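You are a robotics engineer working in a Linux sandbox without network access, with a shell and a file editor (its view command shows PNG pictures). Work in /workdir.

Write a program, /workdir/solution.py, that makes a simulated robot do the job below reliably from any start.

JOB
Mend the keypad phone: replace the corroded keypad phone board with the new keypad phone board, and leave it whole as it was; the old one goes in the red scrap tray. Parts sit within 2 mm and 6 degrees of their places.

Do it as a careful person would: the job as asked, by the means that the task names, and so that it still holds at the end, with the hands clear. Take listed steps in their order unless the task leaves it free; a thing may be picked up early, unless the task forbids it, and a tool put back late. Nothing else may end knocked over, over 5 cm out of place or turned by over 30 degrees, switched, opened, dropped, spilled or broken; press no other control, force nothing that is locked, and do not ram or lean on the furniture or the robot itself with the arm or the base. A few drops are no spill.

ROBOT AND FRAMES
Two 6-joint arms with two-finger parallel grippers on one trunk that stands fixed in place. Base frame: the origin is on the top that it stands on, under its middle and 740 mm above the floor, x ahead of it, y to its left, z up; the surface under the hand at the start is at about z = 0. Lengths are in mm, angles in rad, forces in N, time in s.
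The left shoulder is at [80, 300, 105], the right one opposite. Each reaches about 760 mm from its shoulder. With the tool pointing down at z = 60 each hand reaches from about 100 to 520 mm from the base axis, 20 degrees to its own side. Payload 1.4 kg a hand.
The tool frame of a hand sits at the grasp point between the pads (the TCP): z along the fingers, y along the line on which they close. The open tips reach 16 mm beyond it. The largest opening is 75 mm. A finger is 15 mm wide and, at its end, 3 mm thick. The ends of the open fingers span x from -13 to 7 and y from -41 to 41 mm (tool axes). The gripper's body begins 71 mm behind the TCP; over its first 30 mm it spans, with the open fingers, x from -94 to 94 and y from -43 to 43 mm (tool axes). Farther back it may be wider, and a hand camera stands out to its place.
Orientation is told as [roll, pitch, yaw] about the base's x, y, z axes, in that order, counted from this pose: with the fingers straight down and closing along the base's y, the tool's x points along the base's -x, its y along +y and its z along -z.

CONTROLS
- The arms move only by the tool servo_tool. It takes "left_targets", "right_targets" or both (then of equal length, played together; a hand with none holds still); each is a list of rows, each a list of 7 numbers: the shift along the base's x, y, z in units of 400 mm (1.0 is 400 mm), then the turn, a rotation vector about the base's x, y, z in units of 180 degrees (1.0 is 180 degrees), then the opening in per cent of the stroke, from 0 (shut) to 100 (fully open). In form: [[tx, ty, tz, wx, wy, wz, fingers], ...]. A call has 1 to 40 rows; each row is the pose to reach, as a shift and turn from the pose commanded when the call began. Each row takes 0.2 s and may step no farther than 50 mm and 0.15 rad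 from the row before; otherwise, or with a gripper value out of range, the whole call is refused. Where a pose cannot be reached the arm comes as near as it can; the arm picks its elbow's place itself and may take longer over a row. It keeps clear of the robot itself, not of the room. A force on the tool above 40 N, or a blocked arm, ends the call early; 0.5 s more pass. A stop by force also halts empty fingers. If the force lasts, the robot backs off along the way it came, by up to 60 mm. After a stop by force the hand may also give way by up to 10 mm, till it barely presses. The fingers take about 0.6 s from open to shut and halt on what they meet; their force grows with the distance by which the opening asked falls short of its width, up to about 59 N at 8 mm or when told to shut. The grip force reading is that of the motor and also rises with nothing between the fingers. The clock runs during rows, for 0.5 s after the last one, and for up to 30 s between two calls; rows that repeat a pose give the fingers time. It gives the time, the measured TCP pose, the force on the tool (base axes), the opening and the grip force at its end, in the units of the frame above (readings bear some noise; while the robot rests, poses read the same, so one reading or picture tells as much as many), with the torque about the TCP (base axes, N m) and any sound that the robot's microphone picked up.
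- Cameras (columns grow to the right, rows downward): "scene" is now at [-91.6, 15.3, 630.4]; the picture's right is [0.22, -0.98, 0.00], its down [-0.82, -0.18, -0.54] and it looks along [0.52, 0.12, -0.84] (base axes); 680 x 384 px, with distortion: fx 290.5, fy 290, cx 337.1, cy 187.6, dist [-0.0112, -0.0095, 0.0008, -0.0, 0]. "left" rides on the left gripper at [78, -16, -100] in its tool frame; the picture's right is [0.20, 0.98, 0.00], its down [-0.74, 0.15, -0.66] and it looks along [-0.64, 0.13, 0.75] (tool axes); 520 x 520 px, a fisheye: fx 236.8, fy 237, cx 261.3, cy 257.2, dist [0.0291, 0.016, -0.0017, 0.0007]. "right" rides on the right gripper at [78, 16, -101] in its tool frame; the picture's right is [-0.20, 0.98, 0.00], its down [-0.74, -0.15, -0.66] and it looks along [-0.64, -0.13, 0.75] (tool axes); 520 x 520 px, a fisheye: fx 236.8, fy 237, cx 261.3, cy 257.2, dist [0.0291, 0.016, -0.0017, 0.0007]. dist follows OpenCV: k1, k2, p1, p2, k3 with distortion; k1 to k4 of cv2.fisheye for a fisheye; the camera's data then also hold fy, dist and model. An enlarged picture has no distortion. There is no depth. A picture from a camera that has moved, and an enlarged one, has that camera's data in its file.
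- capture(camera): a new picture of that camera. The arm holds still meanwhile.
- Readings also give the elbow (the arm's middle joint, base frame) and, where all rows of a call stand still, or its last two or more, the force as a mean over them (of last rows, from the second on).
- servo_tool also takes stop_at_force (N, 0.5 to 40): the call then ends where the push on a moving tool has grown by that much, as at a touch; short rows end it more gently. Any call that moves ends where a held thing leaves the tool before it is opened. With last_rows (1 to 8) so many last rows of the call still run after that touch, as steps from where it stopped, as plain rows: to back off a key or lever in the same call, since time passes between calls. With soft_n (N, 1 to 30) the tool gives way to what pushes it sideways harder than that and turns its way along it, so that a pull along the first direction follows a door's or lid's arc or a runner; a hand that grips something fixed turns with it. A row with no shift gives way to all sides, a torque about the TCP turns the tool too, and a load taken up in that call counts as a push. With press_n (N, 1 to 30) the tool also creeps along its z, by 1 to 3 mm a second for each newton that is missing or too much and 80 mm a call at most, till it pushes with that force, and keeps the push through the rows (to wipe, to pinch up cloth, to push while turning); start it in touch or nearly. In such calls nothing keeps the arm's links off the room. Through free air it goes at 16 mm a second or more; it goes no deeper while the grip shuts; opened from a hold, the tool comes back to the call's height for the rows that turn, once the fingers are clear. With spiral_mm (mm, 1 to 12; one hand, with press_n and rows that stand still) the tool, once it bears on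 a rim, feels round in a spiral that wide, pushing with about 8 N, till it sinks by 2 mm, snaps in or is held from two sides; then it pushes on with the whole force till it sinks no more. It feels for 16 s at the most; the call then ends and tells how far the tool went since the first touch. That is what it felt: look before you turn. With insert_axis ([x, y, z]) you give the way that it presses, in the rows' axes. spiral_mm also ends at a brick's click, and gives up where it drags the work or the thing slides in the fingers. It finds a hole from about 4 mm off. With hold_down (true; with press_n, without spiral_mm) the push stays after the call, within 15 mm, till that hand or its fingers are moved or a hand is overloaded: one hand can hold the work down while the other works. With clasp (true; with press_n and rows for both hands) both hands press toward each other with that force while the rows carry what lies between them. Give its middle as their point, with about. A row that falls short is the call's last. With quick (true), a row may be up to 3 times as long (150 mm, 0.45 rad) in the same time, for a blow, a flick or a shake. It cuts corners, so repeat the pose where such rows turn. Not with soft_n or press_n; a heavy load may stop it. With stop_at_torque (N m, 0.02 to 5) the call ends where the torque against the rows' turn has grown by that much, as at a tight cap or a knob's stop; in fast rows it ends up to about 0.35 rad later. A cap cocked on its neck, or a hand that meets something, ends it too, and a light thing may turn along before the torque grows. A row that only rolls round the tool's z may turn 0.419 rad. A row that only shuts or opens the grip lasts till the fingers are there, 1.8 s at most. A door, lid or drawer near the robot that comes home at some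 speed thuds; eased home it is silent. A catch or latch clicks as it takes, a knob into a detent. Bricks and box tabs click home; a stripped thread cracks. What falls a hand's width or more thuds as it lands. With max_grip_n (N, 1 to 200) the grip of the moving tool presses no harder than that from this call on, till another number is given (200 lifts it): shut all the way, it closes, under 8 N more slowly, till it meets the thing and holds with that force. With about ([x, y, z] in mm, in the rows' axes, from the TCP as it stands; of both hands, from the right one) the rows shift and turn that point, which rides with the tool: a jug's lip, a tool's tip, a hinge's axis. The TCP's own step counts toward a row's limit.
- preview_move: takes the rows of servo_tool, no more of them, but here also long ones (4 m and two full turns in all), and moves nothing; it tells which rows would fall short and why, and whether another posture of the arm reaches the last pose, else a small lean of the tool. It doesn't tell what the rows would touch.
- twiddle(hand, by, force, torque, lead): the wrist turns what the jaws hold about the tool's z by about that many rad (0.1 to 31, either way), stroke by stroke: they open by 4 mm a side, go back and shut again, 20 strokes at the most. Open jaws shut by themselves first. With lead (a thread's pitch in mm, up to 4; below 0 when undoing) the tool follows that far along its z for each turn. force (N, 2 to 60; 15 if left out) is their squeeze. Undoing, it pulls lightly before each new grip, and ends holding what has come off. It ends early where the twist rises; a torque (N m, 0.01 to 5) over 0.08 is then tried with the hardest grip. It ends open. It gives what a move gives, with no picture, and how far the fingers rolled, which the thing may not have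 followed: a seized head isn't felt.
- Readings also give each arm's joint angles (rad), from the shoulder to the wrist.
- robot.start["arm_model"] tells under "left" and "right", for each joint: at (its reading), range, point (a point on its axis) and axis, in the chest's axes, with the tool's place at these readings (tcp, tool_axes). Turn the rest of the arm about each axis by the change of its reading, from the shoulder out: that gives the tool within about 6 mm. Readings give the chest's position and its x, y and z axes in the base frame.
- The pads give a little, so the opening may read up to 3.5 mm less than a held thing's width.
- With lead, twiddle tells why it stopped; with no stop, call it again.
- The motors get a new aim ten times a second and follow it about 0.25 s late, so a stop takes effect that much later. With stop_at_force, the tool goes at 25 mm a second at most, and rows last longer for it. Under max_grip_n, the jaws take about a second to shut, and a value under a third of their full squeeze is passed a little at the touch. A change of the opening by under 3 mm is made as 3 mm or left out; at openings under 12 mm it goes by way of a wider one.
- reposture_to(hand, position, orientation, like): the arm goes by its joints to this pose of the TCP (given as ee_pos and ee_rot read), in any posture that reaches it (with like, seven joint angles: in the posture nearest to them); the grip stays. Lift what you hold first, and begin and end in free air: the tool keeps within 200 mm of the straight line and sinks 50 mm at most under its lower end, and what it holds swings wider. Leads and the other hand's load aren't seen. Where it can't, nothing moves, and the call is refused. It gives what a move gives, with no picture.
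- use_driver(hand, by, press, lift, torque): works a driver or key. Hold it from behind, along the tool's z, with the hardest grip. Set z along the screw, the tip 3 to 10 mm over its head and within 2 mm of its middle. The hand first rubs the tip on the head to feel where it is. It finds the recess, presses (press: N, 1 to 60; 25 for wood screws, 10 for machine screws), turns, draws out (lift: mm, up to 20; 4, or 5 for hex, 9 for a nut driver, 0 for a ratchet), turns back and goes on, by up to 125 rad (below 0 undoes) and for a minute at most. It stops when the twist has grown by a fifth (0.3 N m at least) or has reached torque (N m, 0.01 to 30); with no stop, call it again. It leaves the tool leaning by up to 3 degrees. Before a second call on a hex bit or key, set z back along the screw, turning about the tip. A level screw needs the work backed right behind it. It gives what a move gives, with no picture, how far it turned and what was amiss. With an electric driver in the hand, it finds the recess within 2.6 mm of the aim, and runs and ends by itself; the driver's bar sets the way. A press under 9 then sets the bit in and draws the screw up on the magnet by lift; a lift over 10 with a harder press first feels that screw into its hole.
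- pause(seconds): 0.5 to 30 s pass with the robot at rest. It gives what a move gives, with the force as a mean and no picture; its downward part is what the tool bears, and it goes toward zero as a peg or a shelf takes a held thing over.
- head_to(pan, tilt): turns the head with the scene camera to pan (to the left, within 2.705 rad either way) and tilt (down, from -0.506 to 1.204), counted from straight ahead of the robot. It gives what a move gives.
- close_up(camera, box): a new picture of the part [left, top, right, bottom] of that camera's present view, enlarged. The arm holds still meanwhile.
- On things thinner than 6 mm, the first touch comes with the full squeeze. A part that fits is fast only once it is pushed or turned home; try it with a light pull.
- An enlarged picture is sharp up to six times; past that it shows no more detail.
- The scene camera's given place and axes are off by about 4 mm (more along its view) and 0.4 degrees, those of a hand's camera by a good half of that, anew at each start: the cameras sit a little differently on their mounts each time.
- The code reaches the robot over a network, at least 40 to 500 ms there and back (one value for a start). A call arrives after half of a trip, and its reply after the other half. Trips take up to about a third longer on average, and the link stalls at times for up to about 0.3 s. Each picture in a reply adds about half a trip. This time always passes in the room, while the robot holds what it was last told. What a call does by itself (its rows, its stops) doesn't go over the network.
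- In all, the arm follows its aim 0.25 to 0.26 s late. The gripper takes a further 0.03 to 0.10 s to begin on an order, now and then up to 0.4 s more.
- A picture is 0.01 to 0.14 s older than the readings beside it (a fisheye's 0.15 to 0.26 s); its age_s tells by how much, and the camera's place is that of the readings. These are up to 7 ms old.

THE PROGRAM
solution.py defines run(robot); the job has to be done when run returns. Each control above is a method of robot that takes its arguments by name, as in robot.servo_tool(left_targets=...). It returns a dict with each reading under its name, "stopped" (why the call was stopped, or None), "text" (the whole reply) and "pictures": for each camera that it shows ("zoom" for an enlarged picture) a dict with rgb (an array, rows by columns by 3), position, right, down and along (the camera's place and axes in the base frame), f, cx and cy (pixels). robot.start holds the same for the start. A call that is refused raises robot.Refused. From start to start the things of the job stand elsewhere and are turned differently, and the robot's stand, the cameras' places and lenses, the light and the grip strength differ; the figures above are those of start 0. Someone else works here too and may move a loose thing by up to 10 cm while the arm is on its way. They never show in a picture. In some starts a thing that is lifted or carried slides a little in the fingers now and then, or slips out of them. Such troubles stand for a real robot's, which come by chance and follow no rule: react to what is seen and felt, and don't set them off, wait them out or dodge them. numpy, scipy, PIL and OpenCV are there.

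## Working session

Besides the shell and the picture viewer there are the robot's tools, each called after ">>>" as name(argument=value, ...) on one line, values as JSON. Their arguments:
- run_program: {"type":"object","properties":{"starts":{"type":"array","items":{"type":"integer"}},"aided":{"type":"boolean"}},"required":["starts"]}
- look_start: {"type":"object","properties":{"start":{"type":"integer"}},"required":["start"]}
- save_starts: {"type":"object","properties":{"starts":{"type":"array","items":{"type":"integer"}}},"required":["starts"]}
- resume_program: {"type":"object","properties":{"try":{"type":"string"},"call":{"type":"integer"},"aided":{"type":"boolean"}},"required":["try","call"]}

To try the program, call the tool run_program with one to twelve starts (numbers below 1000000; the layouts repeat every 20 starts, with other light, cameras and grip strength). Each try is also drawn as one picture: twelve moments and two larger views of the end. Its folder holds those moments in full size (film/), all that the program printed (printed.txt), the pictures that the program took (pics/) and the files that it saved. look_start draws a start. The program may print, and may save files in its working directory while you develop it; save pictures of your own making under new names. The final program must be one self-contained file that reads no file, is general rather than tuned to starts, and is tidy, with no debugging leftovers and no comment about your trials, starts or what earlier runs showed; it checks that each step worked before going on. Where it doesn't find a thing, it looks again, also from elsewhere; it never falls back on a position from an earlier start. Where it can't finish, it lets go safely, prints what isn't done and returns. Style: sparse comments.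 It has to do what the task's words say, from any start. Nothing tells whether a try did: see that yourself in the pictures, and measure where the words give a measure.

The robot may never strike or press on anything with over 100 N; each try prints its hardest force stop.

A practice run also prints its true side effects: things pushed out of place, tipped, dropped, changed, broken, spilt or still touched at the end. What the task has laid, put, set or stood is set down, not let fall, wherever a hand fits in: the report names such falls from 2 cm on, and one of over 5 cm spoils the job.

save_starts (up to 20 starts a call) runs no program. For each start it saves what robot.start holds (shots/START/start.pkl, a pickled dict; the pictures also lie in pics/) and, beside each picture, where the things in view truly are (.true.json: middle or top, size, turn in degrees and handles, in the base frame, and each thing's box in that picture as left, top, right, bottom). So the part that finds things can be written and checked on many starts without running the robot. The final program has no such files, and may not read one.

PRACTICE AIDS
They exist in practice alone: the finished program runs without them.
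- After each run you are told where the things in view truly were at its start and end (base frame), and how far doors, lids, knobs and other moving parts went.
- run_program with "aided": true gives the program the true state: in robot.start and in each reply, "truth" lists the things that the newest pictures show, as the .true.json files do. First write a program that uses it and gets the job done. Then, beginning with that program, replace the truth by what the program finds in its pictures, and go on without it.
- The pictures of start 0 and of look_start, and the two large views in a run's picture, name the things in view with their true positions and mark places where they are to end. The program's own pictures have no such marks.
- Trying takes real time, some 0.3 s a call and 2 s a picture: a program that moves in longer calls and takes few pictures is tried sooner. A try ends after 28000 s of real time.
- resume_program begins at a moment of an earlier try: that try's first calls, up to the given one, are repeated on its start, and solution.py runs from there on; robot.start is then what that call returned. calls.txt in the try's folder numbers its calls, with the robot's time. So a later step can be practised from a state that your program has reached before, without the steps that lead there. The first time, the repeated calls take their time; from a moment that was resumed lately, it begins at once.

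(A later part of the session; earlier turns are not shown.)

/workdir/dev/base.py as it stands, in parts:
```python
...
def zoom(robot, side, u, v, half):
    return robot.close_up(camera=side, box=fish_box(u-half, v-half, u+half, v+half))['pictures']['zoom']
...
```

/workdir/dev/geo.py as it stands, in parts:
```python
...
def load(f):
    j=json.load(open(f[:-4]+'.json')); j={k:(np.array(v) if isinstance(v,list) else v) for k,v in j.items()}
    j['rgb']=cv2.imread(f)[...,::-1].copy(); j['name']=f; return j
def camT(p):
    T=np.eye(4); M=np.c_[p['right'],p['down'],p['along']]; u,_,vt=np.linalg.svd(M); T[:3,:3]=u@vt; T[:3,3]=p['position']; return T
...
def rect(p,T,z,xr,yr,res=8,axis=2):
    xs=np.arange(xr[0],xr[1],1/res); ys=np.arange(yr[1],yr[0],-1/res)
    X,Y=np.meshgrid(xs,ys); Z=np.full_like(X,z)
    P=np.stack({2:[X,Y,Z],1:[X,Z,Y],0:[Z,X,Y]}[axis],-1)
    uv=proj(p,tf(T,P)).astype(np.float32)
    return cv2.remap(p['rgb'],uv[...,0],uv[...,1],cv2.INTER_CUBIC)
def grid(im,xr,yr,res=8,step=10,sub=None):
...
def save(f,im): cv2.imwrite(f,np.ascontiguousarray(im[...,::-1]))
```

```bash
cd /workdir; mkdir -p src; cat > src/a_geom.py <<'E'
import math

import cv2
import numpy as np
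from scipy.optimize import least_squares
from scipy.spatial import ConvexHull
from scipy.spatial.transform import Rotation

inv = np.linalg.inv
norm = np.linalg.norm
DOWN = np.diag([-1.0, 1.0, -1.0])


class Trouble(Exception):
    """A step can't be completed."""


# ---------------------------------------------------------------- geometry

def rot(vector):
    return Rotation.from_rotvec(vector).as_matrix()


def rotvec(matrix):
    return Rotation.from_matrix(matrix[:3, :3]).as_rotvec()


def pose(position=(0, 0, 0), axes=np.eye(3)):
    T = np.eye(4)
    T[:3, :3], T[:3, 3] = axes, position
    return T


def flat(x, y, z, yaw=0.0):
    return pose((x, y, z), rot((0, 0, yaw)))


def twist(x):
    return pose(x[:3], rot(x[3:]))


def gap(goal, now):
    """Shift and turn, in the common frame, that lead from one pose to another."""
    return np.r_[goal[:3, 3] - now[:3, 3], rotvec(goal[:3, :3] @ now[:3, :3].T)]


def moved(T, step):
    return pose(T[:3, 3] + step[:3], rot(step[3:]) @ T[:3, :3])


def lifted(T, height):
    return pose(T[:3, 3] + (0, 0, height), T[:3, :3])


def apply(T, points):
    return np.asarray(points, float) @ T[:3, :3].T + T[:3, 3]


def yaw_of(T):
    return math.atan2(-T[0, 1], T[1, 1])


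def tilt_of(T):
    return math.degrees(math.acos(min(1.0, T[2, 2])))


def wrap(angle):
    return (angle + math.pi) % (2 * math.pi) - math.pi


def box(x0, x1, y0, y1, z0, z1):
    return np.array([(x, y, z) for x in (x0, x1) for y in (y0, y1) for z in (z0, z1)], float)


def rectangle(x0, x1, y0, y1, z, corner=0.0):
    c = corner
    return [((x, y0 + c, z), (x, y1 - c, z)) for x in (x0, x1)] + \
           [((x0 + c, y, z), (x1 - c, y, z)) for y in (y0, y1)]


def circle(x, y, z, radius, sides=12):
    p = [(x + radius * math.cos(a), y + radius * math.sin(a), z)
         for a in np.linspace(0, 2 * math.pi, sides + 1)]
    return list(zip(p, p[1:]))


def faces_of(solid):
    return np.unique(np.round(ConvexHull(solid).equations, 6), axis=0)


def hidden(points, eye, solids, skin=0.12):
    """Which points lie behind one of the convex solids (given by their faces)."""
    out = np.zeros(len(points), bool)
    for faces in solids:
        depth = points @ faces[:, :3].T + faces[:, 3] + skin
        slope = (eye - points) @ faces[:, :3].T
        slope[slope == 0] = 1e-12
        t = -depth / slope
        enter = np.where(slope < 0, t, 0).max(1).clip(0, None)
        out |= enter < np.where(slope > 0, t, 1).min(1).clip(None, 1)
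    return out


class Shape:
    """Sample points on a thing's visible edges, and the solids that may hide them."""

    def __init__(self, edges, solids=(), spacing=1.5):
        points, along = [], []
        for a, b in edges:
            a, b = np.array(a, float), np.array(b, float)
            n = max(1, int(norm(b - a) / spacing))
            points += [a + (b - a) * (k + 1) / (n + 1) for k in range(n)]
            along += [(b - a) / norm(b - a)] * n
        self.points, self.along = np.array(points), np.array(along)
        self.solids = list(solids)
        self.faces = [faces_of(s) for s in solids]

E
cat > src/b_vision.py <<'E'

# ---------------------------------------------------------------- pictures

class Shot:
    """An enlarged picture: a pinhole view along the camera's own axes."""

    def __init__(self, picture):
        self.rgb = cv2.GaussianBlur(picture['rgb'].astype(np.float32), (0, 0), 0.7)
        self.f = float(picture['f'])
        self.centre = np.array([picture['cx'], picture['cy']], float) - 0.4
        self.size = np.array(self.rgb.shape[1::-1])
        self.blocked = np.zeros(self.rgb.shape[:2], np.uint8)
        fine = self.rgb[::3, 2:] - self.rgb[::3, :-2]
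        self.grain = max(0.6, float(np.median(norm(fine, axis=2))))

    def project(self, points):
        return self.f * points[..., :2] / np.maximum(points[..., 2:], 1.0) + self.centre

    def block(self, solid, margin=1.0):
        """Marks what a convex solid, given in the camera's frame, covers."""
        outline = cv2.convexHull(self.project(solid).clip(-5000, 5000).round().astype(np.int32))
        width = max(1, round(2 * margin * self.f / solid[:, 2].mean()))
        cv2.fillConvexPoly(self.blocked, outline, 1)
        cv2.polylines(self.blocked, [outline], True, 1, width)

    def sees(self, uv):
        inside = ((uv > 3) & (uv < self.size - 4)).all(-1)
        cell = uv.clip(0, self.size - 1).astype(int)
        return inside & (self.blocked[cell[..., 1], cell[..., 0]] == 0)

    def colours(self, uv):
        uv = uv.astype(np.float32)
        return cv2.remap(self.rgb, uv[..., 0], uv[..., 1], cv2.INTER_LINEAR,
                         borderMode=cv2.BORDER_REPLICATE)

    def edges_near(self, points, along, reach):
        """For each model point the colour steps along its normal, within reach (mm)."""
        uv = self.project(points)
        tangent = self.project(points + 0.1 * along) - uv
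        tangent /= norm(tangent, axis=1, keepdims=True) + 1e-9
        normal = tangent[:, ::-1] * (-1, 1)
        width = max(3.0, reach * self.f / np.median(points[:, 2]))
        s = np.arange(-math.ceil(width) - 1, math.ceil(width) + 1.1, 0.5)
        line = uv[:, None] + s[:, None] * normal[:, None]
        profile = sum(self.colours(line + k * tangent[:, None]) for k in (-2, -1, 0, 1, 2)) / 5
        step = norm(profile[:, 3:] - profile[:, :-3], axis=2)
        before, here, after = step[:, :-2], step[:, 1:-1], step[:, 2:]
        offset = s[2:-3] + 0.25 + 0.25 * (before - after) / np.minimum(before - 2 * here + after, -1e-6)
        peak = (here > before) & (here >= after) & (here > 1.5 * self.grain + 1.0)
        strength = peak * here / (here + 4 * self.grain + 4) * (here / (step.max(1)[:, None] + 1e-6)) ** 0.7
        best = np.argsort(-strength, axis=1)[:, :5]
        return uv, normal, np.take_along_axis(offset, best, 1), np.take_along_axis(strength, best, 1)


class Fit:
    """A pose in the camera's frame, and the share of the edges in view that confirm it."""

    def __init__(self, T, share, count, spread):
        self.T, self.share, self.count, self.spread = T, share, count, spread


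def fit_shape(shots, shape, T, reach=2.0, slack=(10, 10, 10, 0.2, 0.2, 0.2), others=()):
    """Refines a shape's pose on the pictures' edges; slack is its freedom in its own axes."""
    start, slack = T, np.array(slack, float)
    share, count, normal_matrix = 0.0, 0, np.diag(slack ** -2)
    for width in (reach, reach / 2, 0.6) if reach > 1.5 else (reach, 0.6):
        seen = ~hidden(shape.points, inv(T)[:3, 3], shape.faces + list(others))
        found = []
        for shot in shots:
            index = np.flatnonzero(seen & shot.sees(shot.project(apply(T, shape.points))))
            if len(index):
                points = shape.points[index]
                found.append((shot, points, *shot.edges_near(
                    apply(T, points), shape.along[index] @ T[:3, :3].T, width)))
        if not found:
            break
        for sigma in np.geomspace(0.7 * width, max(0.12, 0.15 * width), 7):
            J, r, w, good = [], [], [], []
            for shot, points, uv, normal, offset, strength in found:
                q = apply(T, points)
                scale = shot.f / q[:, 2]
                miss = (((shot.project(q) - uv) * normal).sum(1)[:, None] - offset) / scale[:, None]
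                blur = np.maximum(sigma, 0.7 / scale)[:, None]
                score = strength * np.exp(-0.5 * (miss / blur) ** 2)
                pick = np.arange(len(q)), score.argmax(1)
                pull = np.c_[normal, -(normal * q[:, :2]).sum(1) / q[:, 2]] @ T[:3, :3]
                J.append(np.c_[pull, np.cross(points, pull)])
                r.append(miss[pick])
                w.append(score[pick] / (score[pick] + 0.15) / blur[:, 0] ** 2)
                good.append((score[pick] > 0.05) & (abs(miss[pick]) < np.maximum(0.25, 1.0 / scale)))
            J, r, w, good = np.vstack(J), np.hstack(r), np.hstack(w), np.hstack(good)
            away = inv(start) @ T
            normal_matrix = (J.T * w) @ J + np.diag(slack ** -2)
            gradient = (J.T * w) @ r + np.r_[away[:3, 3], rotvec(away)] / slack ** 2
            T = T @ twist(-np.linalg.solve(normal_matrix, gradient))
            share, count = good.mean(), int(good.sum())
    return Fit(T, share, count, np.sqrt(np.diag(inv(normal_matrix))))

E
cat > dev/models0.py <<'E'
def clamp_shape():
    edges = rectangle(-75, 75, -50, 50, 17.83, 8) + rectangle(-71.53, -66.52, -30.03, 30.03, 18)
    solids = [box(-74, 74, -49, 49, 4, 17.9)]
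    profile = [(7.03, 18), (7.03, 31), (2.47, 31), (0, 28), (0, 18)]
    for mirror in ((1, 1, 1), (1, -1, 1), (-1, 1, 1), (-1, -1, 1)):
        end = np.array([[(54.33 + d, y, z) for d, z in profile] for y in (10.78, 30.84)]) * mirror
        side = np.array([[(x, 23.8 + d, z) for d, z in profile] for x in (41.3, 54.36)]) * mirror
        for a, b in (end, side):
            edges += [(a[i], b[i]) for i in range(3)] + [(a[i - 1], a[i]) for i in range(4)]
            edges.append((b[1], b[2]))
            solids.append(np.r_[a, b])
        edges += [(end[1, 0], end[1, 1]), (end[1, 0], end[1, 4])]
    return Shape(edges, solids)
CLAMP = clamp_shape()
def orange(rgb):
    r, g, b = rgb[..., 0], rgb[..., 1], rgb[..., 2]
    return np.clip((np.minimum(r - g, 2.5 * (g - b)) / (r + 15) - 0.1) * 6, 0, 1)
def clamp_guess(shot, T, stack=33):
    tone = cv2.resize(orange(shot.rgb), None, fx=.5, fy=.5, interpolation=cv2.INTER_AREA)
    best = (-1,)
    pad=70
    tone=cv2.copyMakeBorder(tone,pad,pad,pad,pad,cv2.BORDER_CONSTANT)
    for dz in (-8,0,8):
      for yaw in (-.08,-.04,0,.04,.08):
        U = T @ flat(0,0,dz,yaw)
        m = np.zeros(np.array(tone.shape)-2*pad, np.float32)
        for s in CLAMP.solids[1:]:
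            cv2.fillConvexPoly(m, cv2.convexHull((shot.project(apply(U, s))*8).astype(np.int32)), 1, shift=4)
        cv2.fillConvexPoly(m, cv2.convexHull((shot.project(apply(U, box(-54,54,-23.5,23.5,stack-1,stack)))*8).astype(np.int32)), 0, shift=4)
        c = cv2.matchTemplate(tone, m, cv2.TM_CCORR)/math.sqrt(m.sum())
        _, v, _, at = cv2.minMaxLoc(c)
        if v > best[0]: best = (v, U, (np.array(at)-pad)*2.)
    _, U, d = best
    c = apply(U,(0,0,25)); uv = shot.project(c)+d; ray=np.r_[(uv-shot.centre)/shot.f,1]
    return pose(ray*c[2]-c) @ U
E
cat > dev/lib.py <<'E'
import sys,glob,pickle,json; sys.path.insert(0,'dev')
from geo import load,camT,rect,grid,save,back
for _f in ('src/a_geom.py','src/b_vision.py','dev/models0.py'): exec(open(_f).read())
def overlay(p,T,shape,others=(),scale=1,col=(0,255,0),im=None):
    s=Shot(p); P=shape.points[~hidden(shape.points,inv(T)[:3,3],shape.faces+list(others))]
    if im is None: im=cv2.resize(p['rgb'],None,fx=scale,fy=scale,interpolation=cv2.INTER_CUBIC)
    for u,v in (s.project(apply(T,P))+0.5)*scale-0.5:
        if 0<=u<im.shape[1]-1 and 0<=v<im.shape[0]-1: cv2.circle(im,(int(round(u)),int(round(v))),0 if scale<1.5 else 1,col,-1)
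    return im
def tile(ims,cols,f='pics/m.png'):
    h=max(i.shape[0] for i in ims); w=max(i.shape[1] for i in ims)
    W=np.zeros((h*((len(ims)+cols-1)//cols),w*min(cols,len(ims)),3),np.uint8)
    for k,i in enumerate(ims): W[k//cols*h:k//cols*h+i.shape[0],k%cols*w:k%cols*w+i.shape[1]]=i
    save(f,W)
def half(p):
    p=dict(p); p['cx']=p['cx']-.4; p['cy']=p['cy']-.4; return p
E
cat > dev/t3.py <<'E'
exec(open('dev/lib.py').read())
import time
fs=sorted(glob.glob('runs/005_start9/pics/*zoom.png'))
W=flat(336,150,0,math.radians(20)); stack=[faces_of(box(-53.8,53.8,-23.3,23.3,18,32.9))]
ims=[];out=[]
for k in range(12):
    ps=[load(f) for f in fs[2*k:2*k+2]]; shots=[Shot(p) for p in ps]
    t=time.time(); T=clamp_guess(shots[0],inv(camT(ps[0]))@W); t1=time.time()
    f=fit_shape(shots,CLAMP,T,4,others=stack); f=fit_shape(shots,CLAMP,f.T,1.5,others=stack)
    E=W@inv(f.T)@inv(camT(ps[0])); c=ps[0]['position']
    print(k,round(f.share,2),f.count,f.spread[:3],np.degrees(f.spread[3:]),apply(E,c)-c,np.degrees(rotvec(E)),round(t1-t,2),round(time.time()-t1,2))
    ims.append(overlay(ps[0],f.T,CLAMP,stack)); out.append((ps,f.T))
tile(ims,4); pickle.dump(out,open('dev/fing.pkl','wb'))
E
python3 dev/t3.py
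```

```text
0 0.87 877 [0.02 0.01 0.03] [0.04 0.03 0.01] [-12.73   0.91  -5.39] [-2.87 -3.46 -1.41] 0.05 0.04
1 0.92 572 [0.03 0.12 0.04] [0.04 0.02 0.04] [16.46 -4.29 -3.56] [-2.16 -4.7   5.39] 0.05 0.03
2 0.83 834 [0.02 0.01 0.03] [0.05 0.03 0.01] [-12.56   1.02  -5.15] [-2.85 -3.43 -1.38] 0.04 0.04
3 0.91 569 [0.03 0.11 0.04] [0.04 0.02 0.04] [16.59 -4.17 -3.43] [-2.18 -4.7   5.44] 0.05 0.03
4 0.84 794 [0.01 0.03 0.04] [0.04 0.03 0.02] [-7.99  1.34 -8.43] [-3.09 -3.11 -1.23] 0.04 0.04
5 0.92 573 [0.03 0.11 0.04] [0.04 0.02 0.04] [16.67 -4.2  -3.54] [-2.16 -4.69  5.47] 0.04 0.03
6 0.8 906 [0.02 0.02 0.04] [0.05 0.03 0.02] [-15.34  -2.32   1.76] [-2.82 -3.77 -1.36] 0.05 0.04
7 0.89 554 [0.03 0.11 0.04] [0.04 0.02 0.04] [16.27 -4.   -3.31] [-2.21 -4.73  5.42] 0.04 0.03
8 0.87 1029 [0.01 0.03 0.03] [0.04 0.04 0.02] [-15.17  -6.04   7.78] [-2.71 -3.93 -1.37] 0.05 0.04
9 0.9 561 [0.03 0.12 0.04] [0.04 0.02 0.04] [16.6  -4.   -3.03] [-2.27 -4.71  5.42] 0.04 0.03
10 0.93 1093 [0.01 0.03 0.03] [0.04 0.03 0.02] [-14.74  -5.31   8.16] [-2.89 -3.91 -1.3 ] 0.05 0.04
11 0.9 561 [0.03 0.12 0.04] [0.04 0.02 0.04] [16.29 -4.05 -3.32] [-2.23 -4.69  5.4 ] 0.04 0.03
```

View /workdir/pics/m.png

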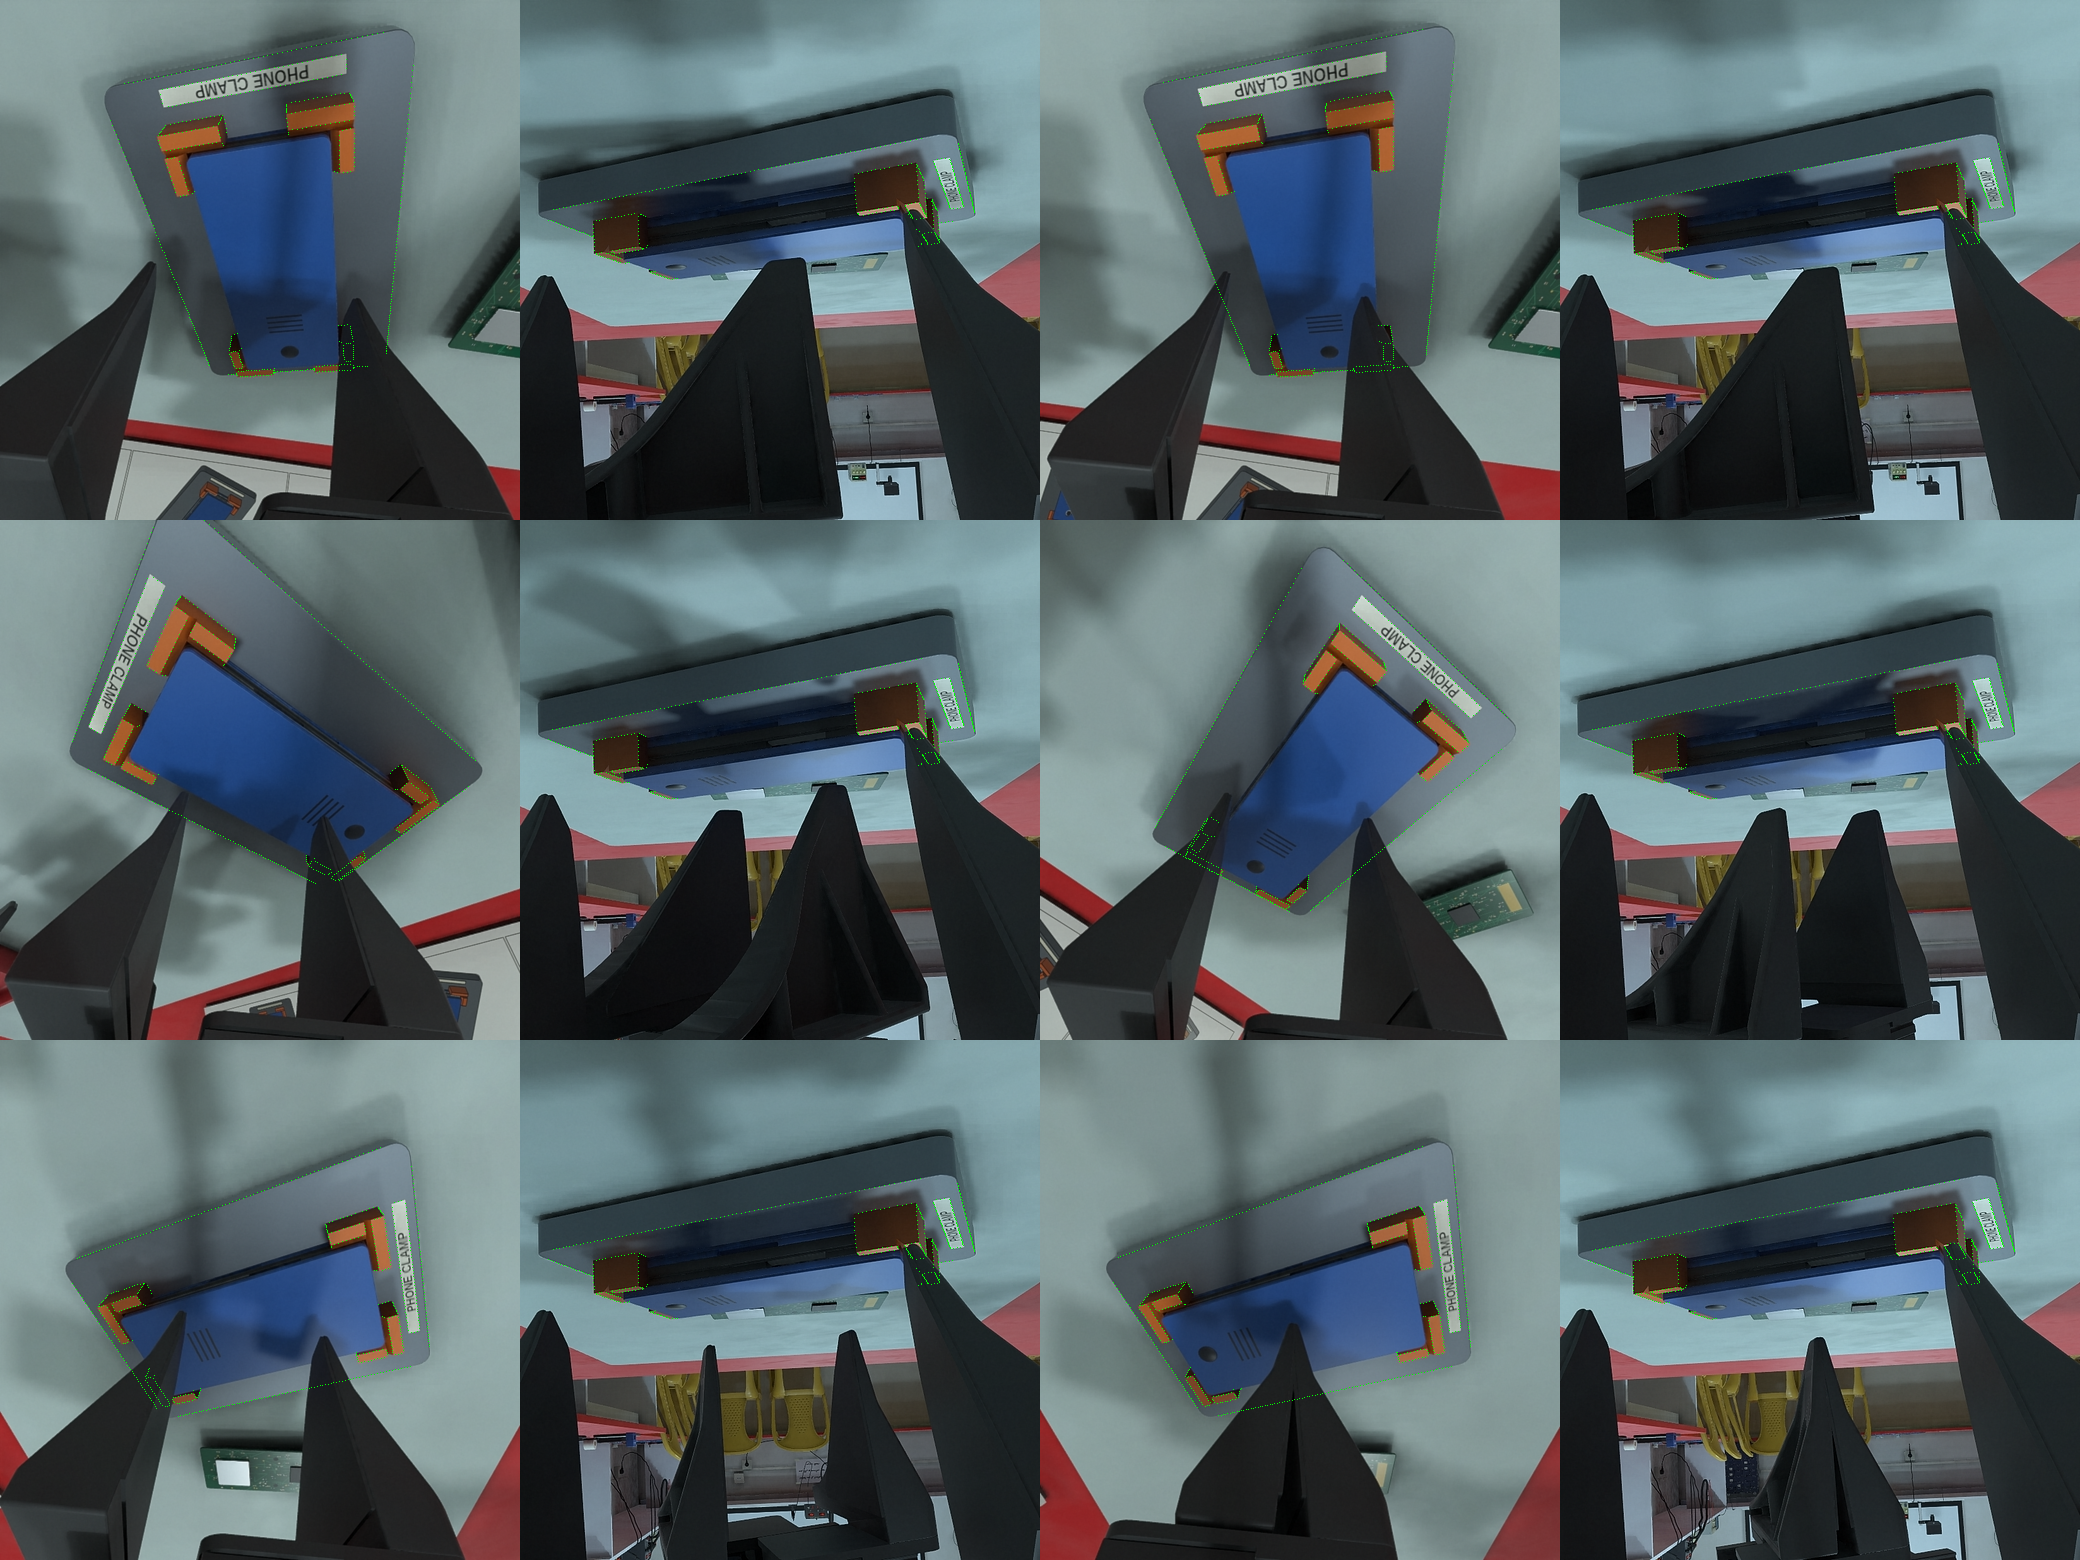

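```bash
cd /workdir; cat > dev/t4.py <<'E'
exec(open('dev/lib.py').read())
out=pickle.load(open('dev/fing.pkl','rb'))
def mount(s):
    d=pickle.load(open(f'shots/{s}/start.pkl','rb')); p=d['pictures']['left']
    return inv(pose(d['left_ee_pos'],Rotation.from_euler('xyz',d['left_ee_rot']).as_matrix()@DOWN))@camT(p)
M=mount(9)
ims=[]
for k,ax,val,xr in ((0,1,-38.5,(-40,25)),(1,1,-26,(-40,25)),(4,0,0,(-35,35)),(5,0,0,(-35,35))):
    Tl=out[2*k][1]; ps,Tr=out[2*k+1]
    T=Tr@inv(Tl)@inv(M)
    print('right cam in tool',inv(T)[:3,3])
    p=half(ps[1]); p['rgb']=(255*(p['rgb']/255.)**0.6).astype(np.uint8)
    ims.append(grid(rect(p,T,val,xr,(-25,22),14,axis=ax),xr,(-25,22),14,step=5))
tile(ims,2)
E
python3 dev/t4.py
```

```text
right cam in tool [ -17.68 -253.5   -21.44]
right cam in tool [ -17.22 -253.83  -19.39]
right cam in tool [239.76 -58.59  -9.71]
right cam in tool [240.76 -57.28  -9.17]
```

View /workdir/pics/m.png

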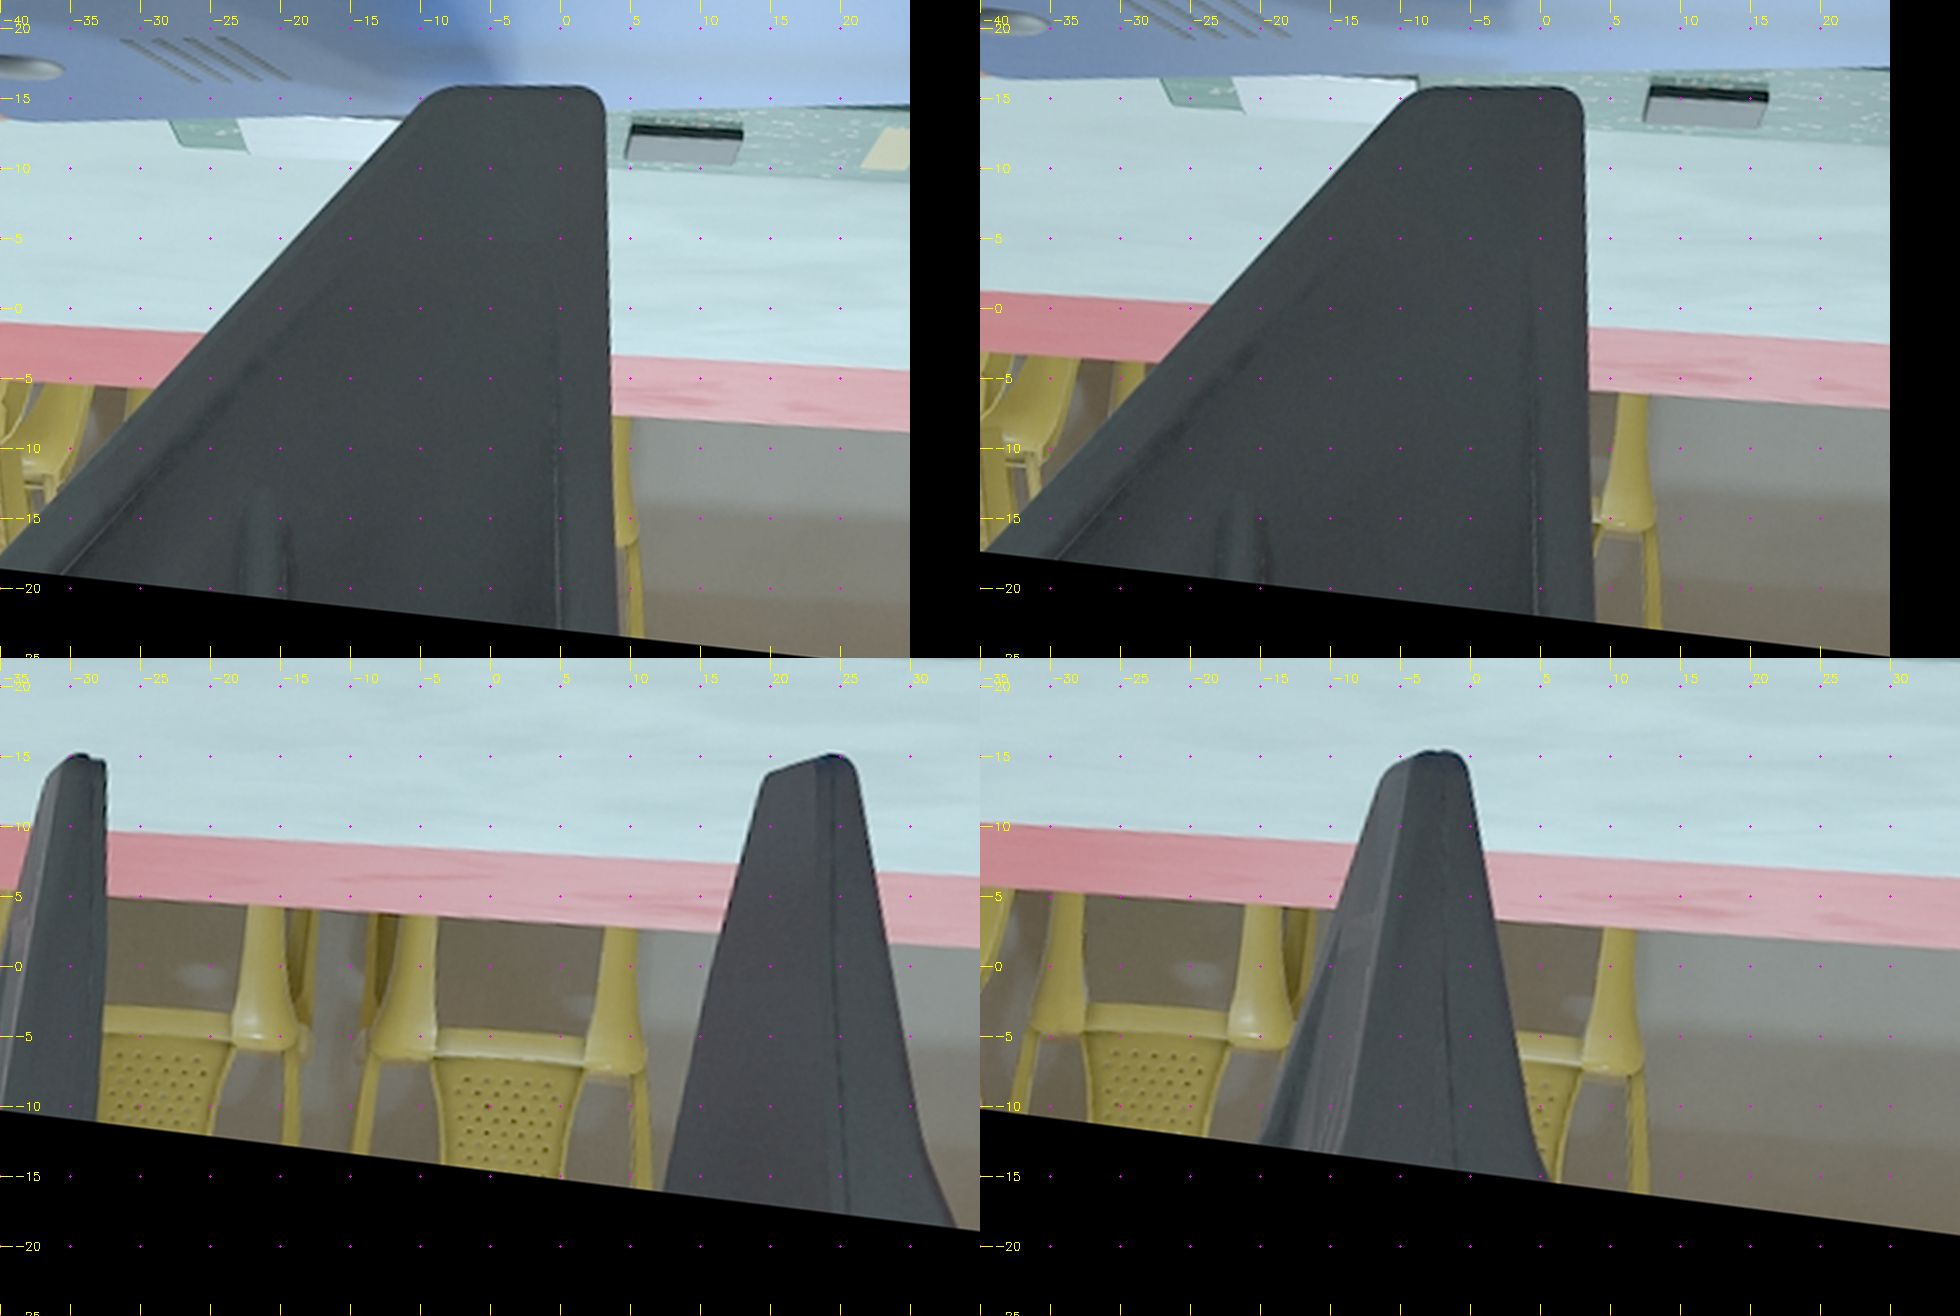

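```bash
cd /workdir; cat > dev/hand0.py <<'E'
np.set_printoptions(precision=2, suppress=True, linewidth=180)
def camera_pose(picture):
    u, _, vt = np.linalg.svd(np.c_[picture['right'], picture['down'], picture['along']])
    return pose(picture['position'], u @ vt)
def truth(r, name):
    for x in r['truth']:
        if x['name'] == name: return x
def tpose(r,name,z=0):
    c=truth(r,name); return flat(c['centre'][0],c['centre'][1],z,math.radians(c['yaw']+90))
class Hand:
    def __init__(self, robot, side, start=None):
        self.robot, self.side = robot, side
        start = start or robot.start
        self.note(robot.start)
        self.aim = self.read.copy()
        self.grip = 75.0
        self.model = start['arm_model'][side]
        pic = start['pictures'][side]
        self.mount = inv(self.read) @ camera_pose(pic)
        self.K = np.array([[pic['f'],0,pic['cx']],[0,pic['fy'],pic['cy']],[0,0,1]]); self.D=np.array(pic['dist'],float)
    def note(self, r):
        s = self.side
        self.reply = r
        self.read = pose(r[s+'_ee_pos'], Rotation.from_euler('xyz', r[s+'_ee_rot']).as_matrix() @ DOWN)
        self.opening, self.squeeze, self.force = r[s+'_opening'], r[s+'_gripper_force'], np.array(r.get(s+'_mean force', r[s+'_wrist_force']))
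        self.joints = r[s+'_joint angles']
    def play(self, poses, grips=None, **options):
        grips = grips or [self.grip]*len(poses)
        rows = [[*map(float, gap(T, self.aim) / (400,400,400,math.pi,math.pi,math.pi)), float(np.clip(g/0.75,0,100))] for T, g in zip(poses, grips)]
        r = self.robot.servo_tool(**{self.side+'_targets': rows}, **options)
        self.note(r); self.grip = grips[-1]
        self.aim = self.read.copy() if r['stopped'] else poses[-1]
        return r
    def path(self, goal, pace=25, start=None):
        start = self.aim if start is None else start
        step = gap(goal, start)
        n = max(1, math.ceil(norm(step[:3])/pace), math.ceil(norm(step[3:])/0.11))
        return [moved(start, step*(k+1)/n) for k in range(n)]
    def go(self, goal, pace=25, rest=0, **options):
        return self.play(self.path(goal, pace)+[goal]*rest, **options)
    def jacobian(self):
        T, columns = np.eye(4), []
        m = self.model
        for axis, point, at, now in zip(m['axis'], m['point'], m['at'], self.joints):
            if norm(axis) > 0:
                axis = np.array(axis)/norm(axis)
                columns.append((T[:3,:3]@axis, apply(T, point)))
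                R = rot(axis*(now-at)); T = T @ pose(point - R@point, R)
        tcp = apply(T, m['tcp'])
        return np.array([np.r_[np.cross(a, tcp-p), a] for a, p in columns]).T
    def shake(self, goal, size=1.0, n=14):
        swing = self.jacobian() @ (np.array([7,9,-9,9,9,9])*1e-3*size) if False else self.jacobian() @ (np.array([7,8,8,10,10,10])*1e-3*size)
        return [moved(goal, swing*(1-k/n)*(-1)**k) for k in range(n)]+[goal]
    def settle(self, goal, tol=(.5,.5,.4,.3,.3,.3), tries=6, size=1.0):
        tol = np.array(tol)*(1,1,1,*[math.pi/180]*3)
        for k in range(tries):
            self.play(self.path(goal)[:-1]+self.shake(goal,size))
            miss = gap(goal, self.read)
            self.aim = moved(self.aim, -miss*(0.9 if k==0 else 0.5))
            if (abs(miss) < tol).all(): break
        return k+1, miss
    def shoot(self, points):
        uv = points[:,:2]/points[:,2:]
        mid, halfw = (uv.max(0)+uv.min(0))/2, (uv.max(0)-uv.min(0)).max()/2
        def excess(b):
            c = cv2.fisheye.undistortPoints(np.array([[b[:2],b[2:],b[[0,3]],b[[2,1]]]]), self.K, self.D)[0]
            return np.r_[c.min(0)-(mid-halfw), c.max(0)-(mid+halfw)]
        c = cv2.fisheye.distortPoints(mid[None,None], self.K, self.D)[0,0]
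        b = least_squares(excess, np.r_[c-10,c+10]).x.clip(0,519)
        self.pic = self.robot.close_up(camera=self.side, box=[float(x) for x in b])['pictures']['zoom']
        return Shot(self.pic)
    def in_camera(self, T): return inv(self.read@self.mount)@T
    def show(self, tag=''):
        print(tag,'t',self.reply['time_s'],'p',self.read[:3,3],'aim-read',(self.aim-self.read)[:3,3],'f',self.force,'open',self.opening,self.squeeze,self.reply['stopped'] or '')
def deg(g): return np.r_[g[:3],np.degrees(g[3:])]
E
cat > dev/e6.py <<'E'
import pickle
def run(robot):
    L = Hand(robot,'left'); log=[]
    def fingers():
        L.shoot(apply(inv(L.mount), box(-10,4,-44,44,-12,17))); log.append(('fingers',L.pic,L.opening,L.mount))
    fingers()
    seen = tpose(robot.start,'phone clamp'); stack=[faces_of(box(-53.8,53.8,-23.3,23.3,18,32.9))]
    def G(z): return pose((-3,0,z+16),DOWN)
    def look(tag,first=False):
        nonlocal seen
        T=L.in_camera(seen); s=L.shoot(apply(T,box(-75,75,-50,50,18,31))*1.0)
        if first: T=clamp_guess(s,T)
        f=fit_shape([s],CLAMP,T,4 if first else 2.5,others=stack); f=fit_shape([s],CLAMP,f.T,1.2,others=stack)
        old=inv(seen)@L.read; seen=L.read@L.mount@f.T; new=inv(seen)@L.read
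        print(tag,round(f.share,2),'tip',apply(new,(0,0,16)),'ang',np.degrees(rotvec(new[:3,:3]@DOWN)),'surprise',deg(gap(new,old)),'f',L.force,'aim-read',(L.aim-L.read)[:3,3])
        log.append((tag,L.pic,f.T,L.force,L.opening,L.read,L.joints))
    L.go(seen@G(70),rest=1); look('first',True)
    L.settle(seen@G(45)); look('45')
    for k in range(3):
        print(L.settle(seen@G(28))); look('28')
    fingers()
    for d in (6,20):
        L.go(seen@G(18-d),pace=3,rest=3); look('touch%d'%d)
    L.go(seen@G(50),pace=10,rest=1); look('up')
    L.grip=47; L.go(seen@G(50),rest=3); fingers()
    pickle.dump(log,open('log.pkl','wb'))
E
cat src/a_geom.py src/b_vision.py dev/models0.py dev/hand0.py dev/e6.py > solution.py
```

```text
(no output)
```

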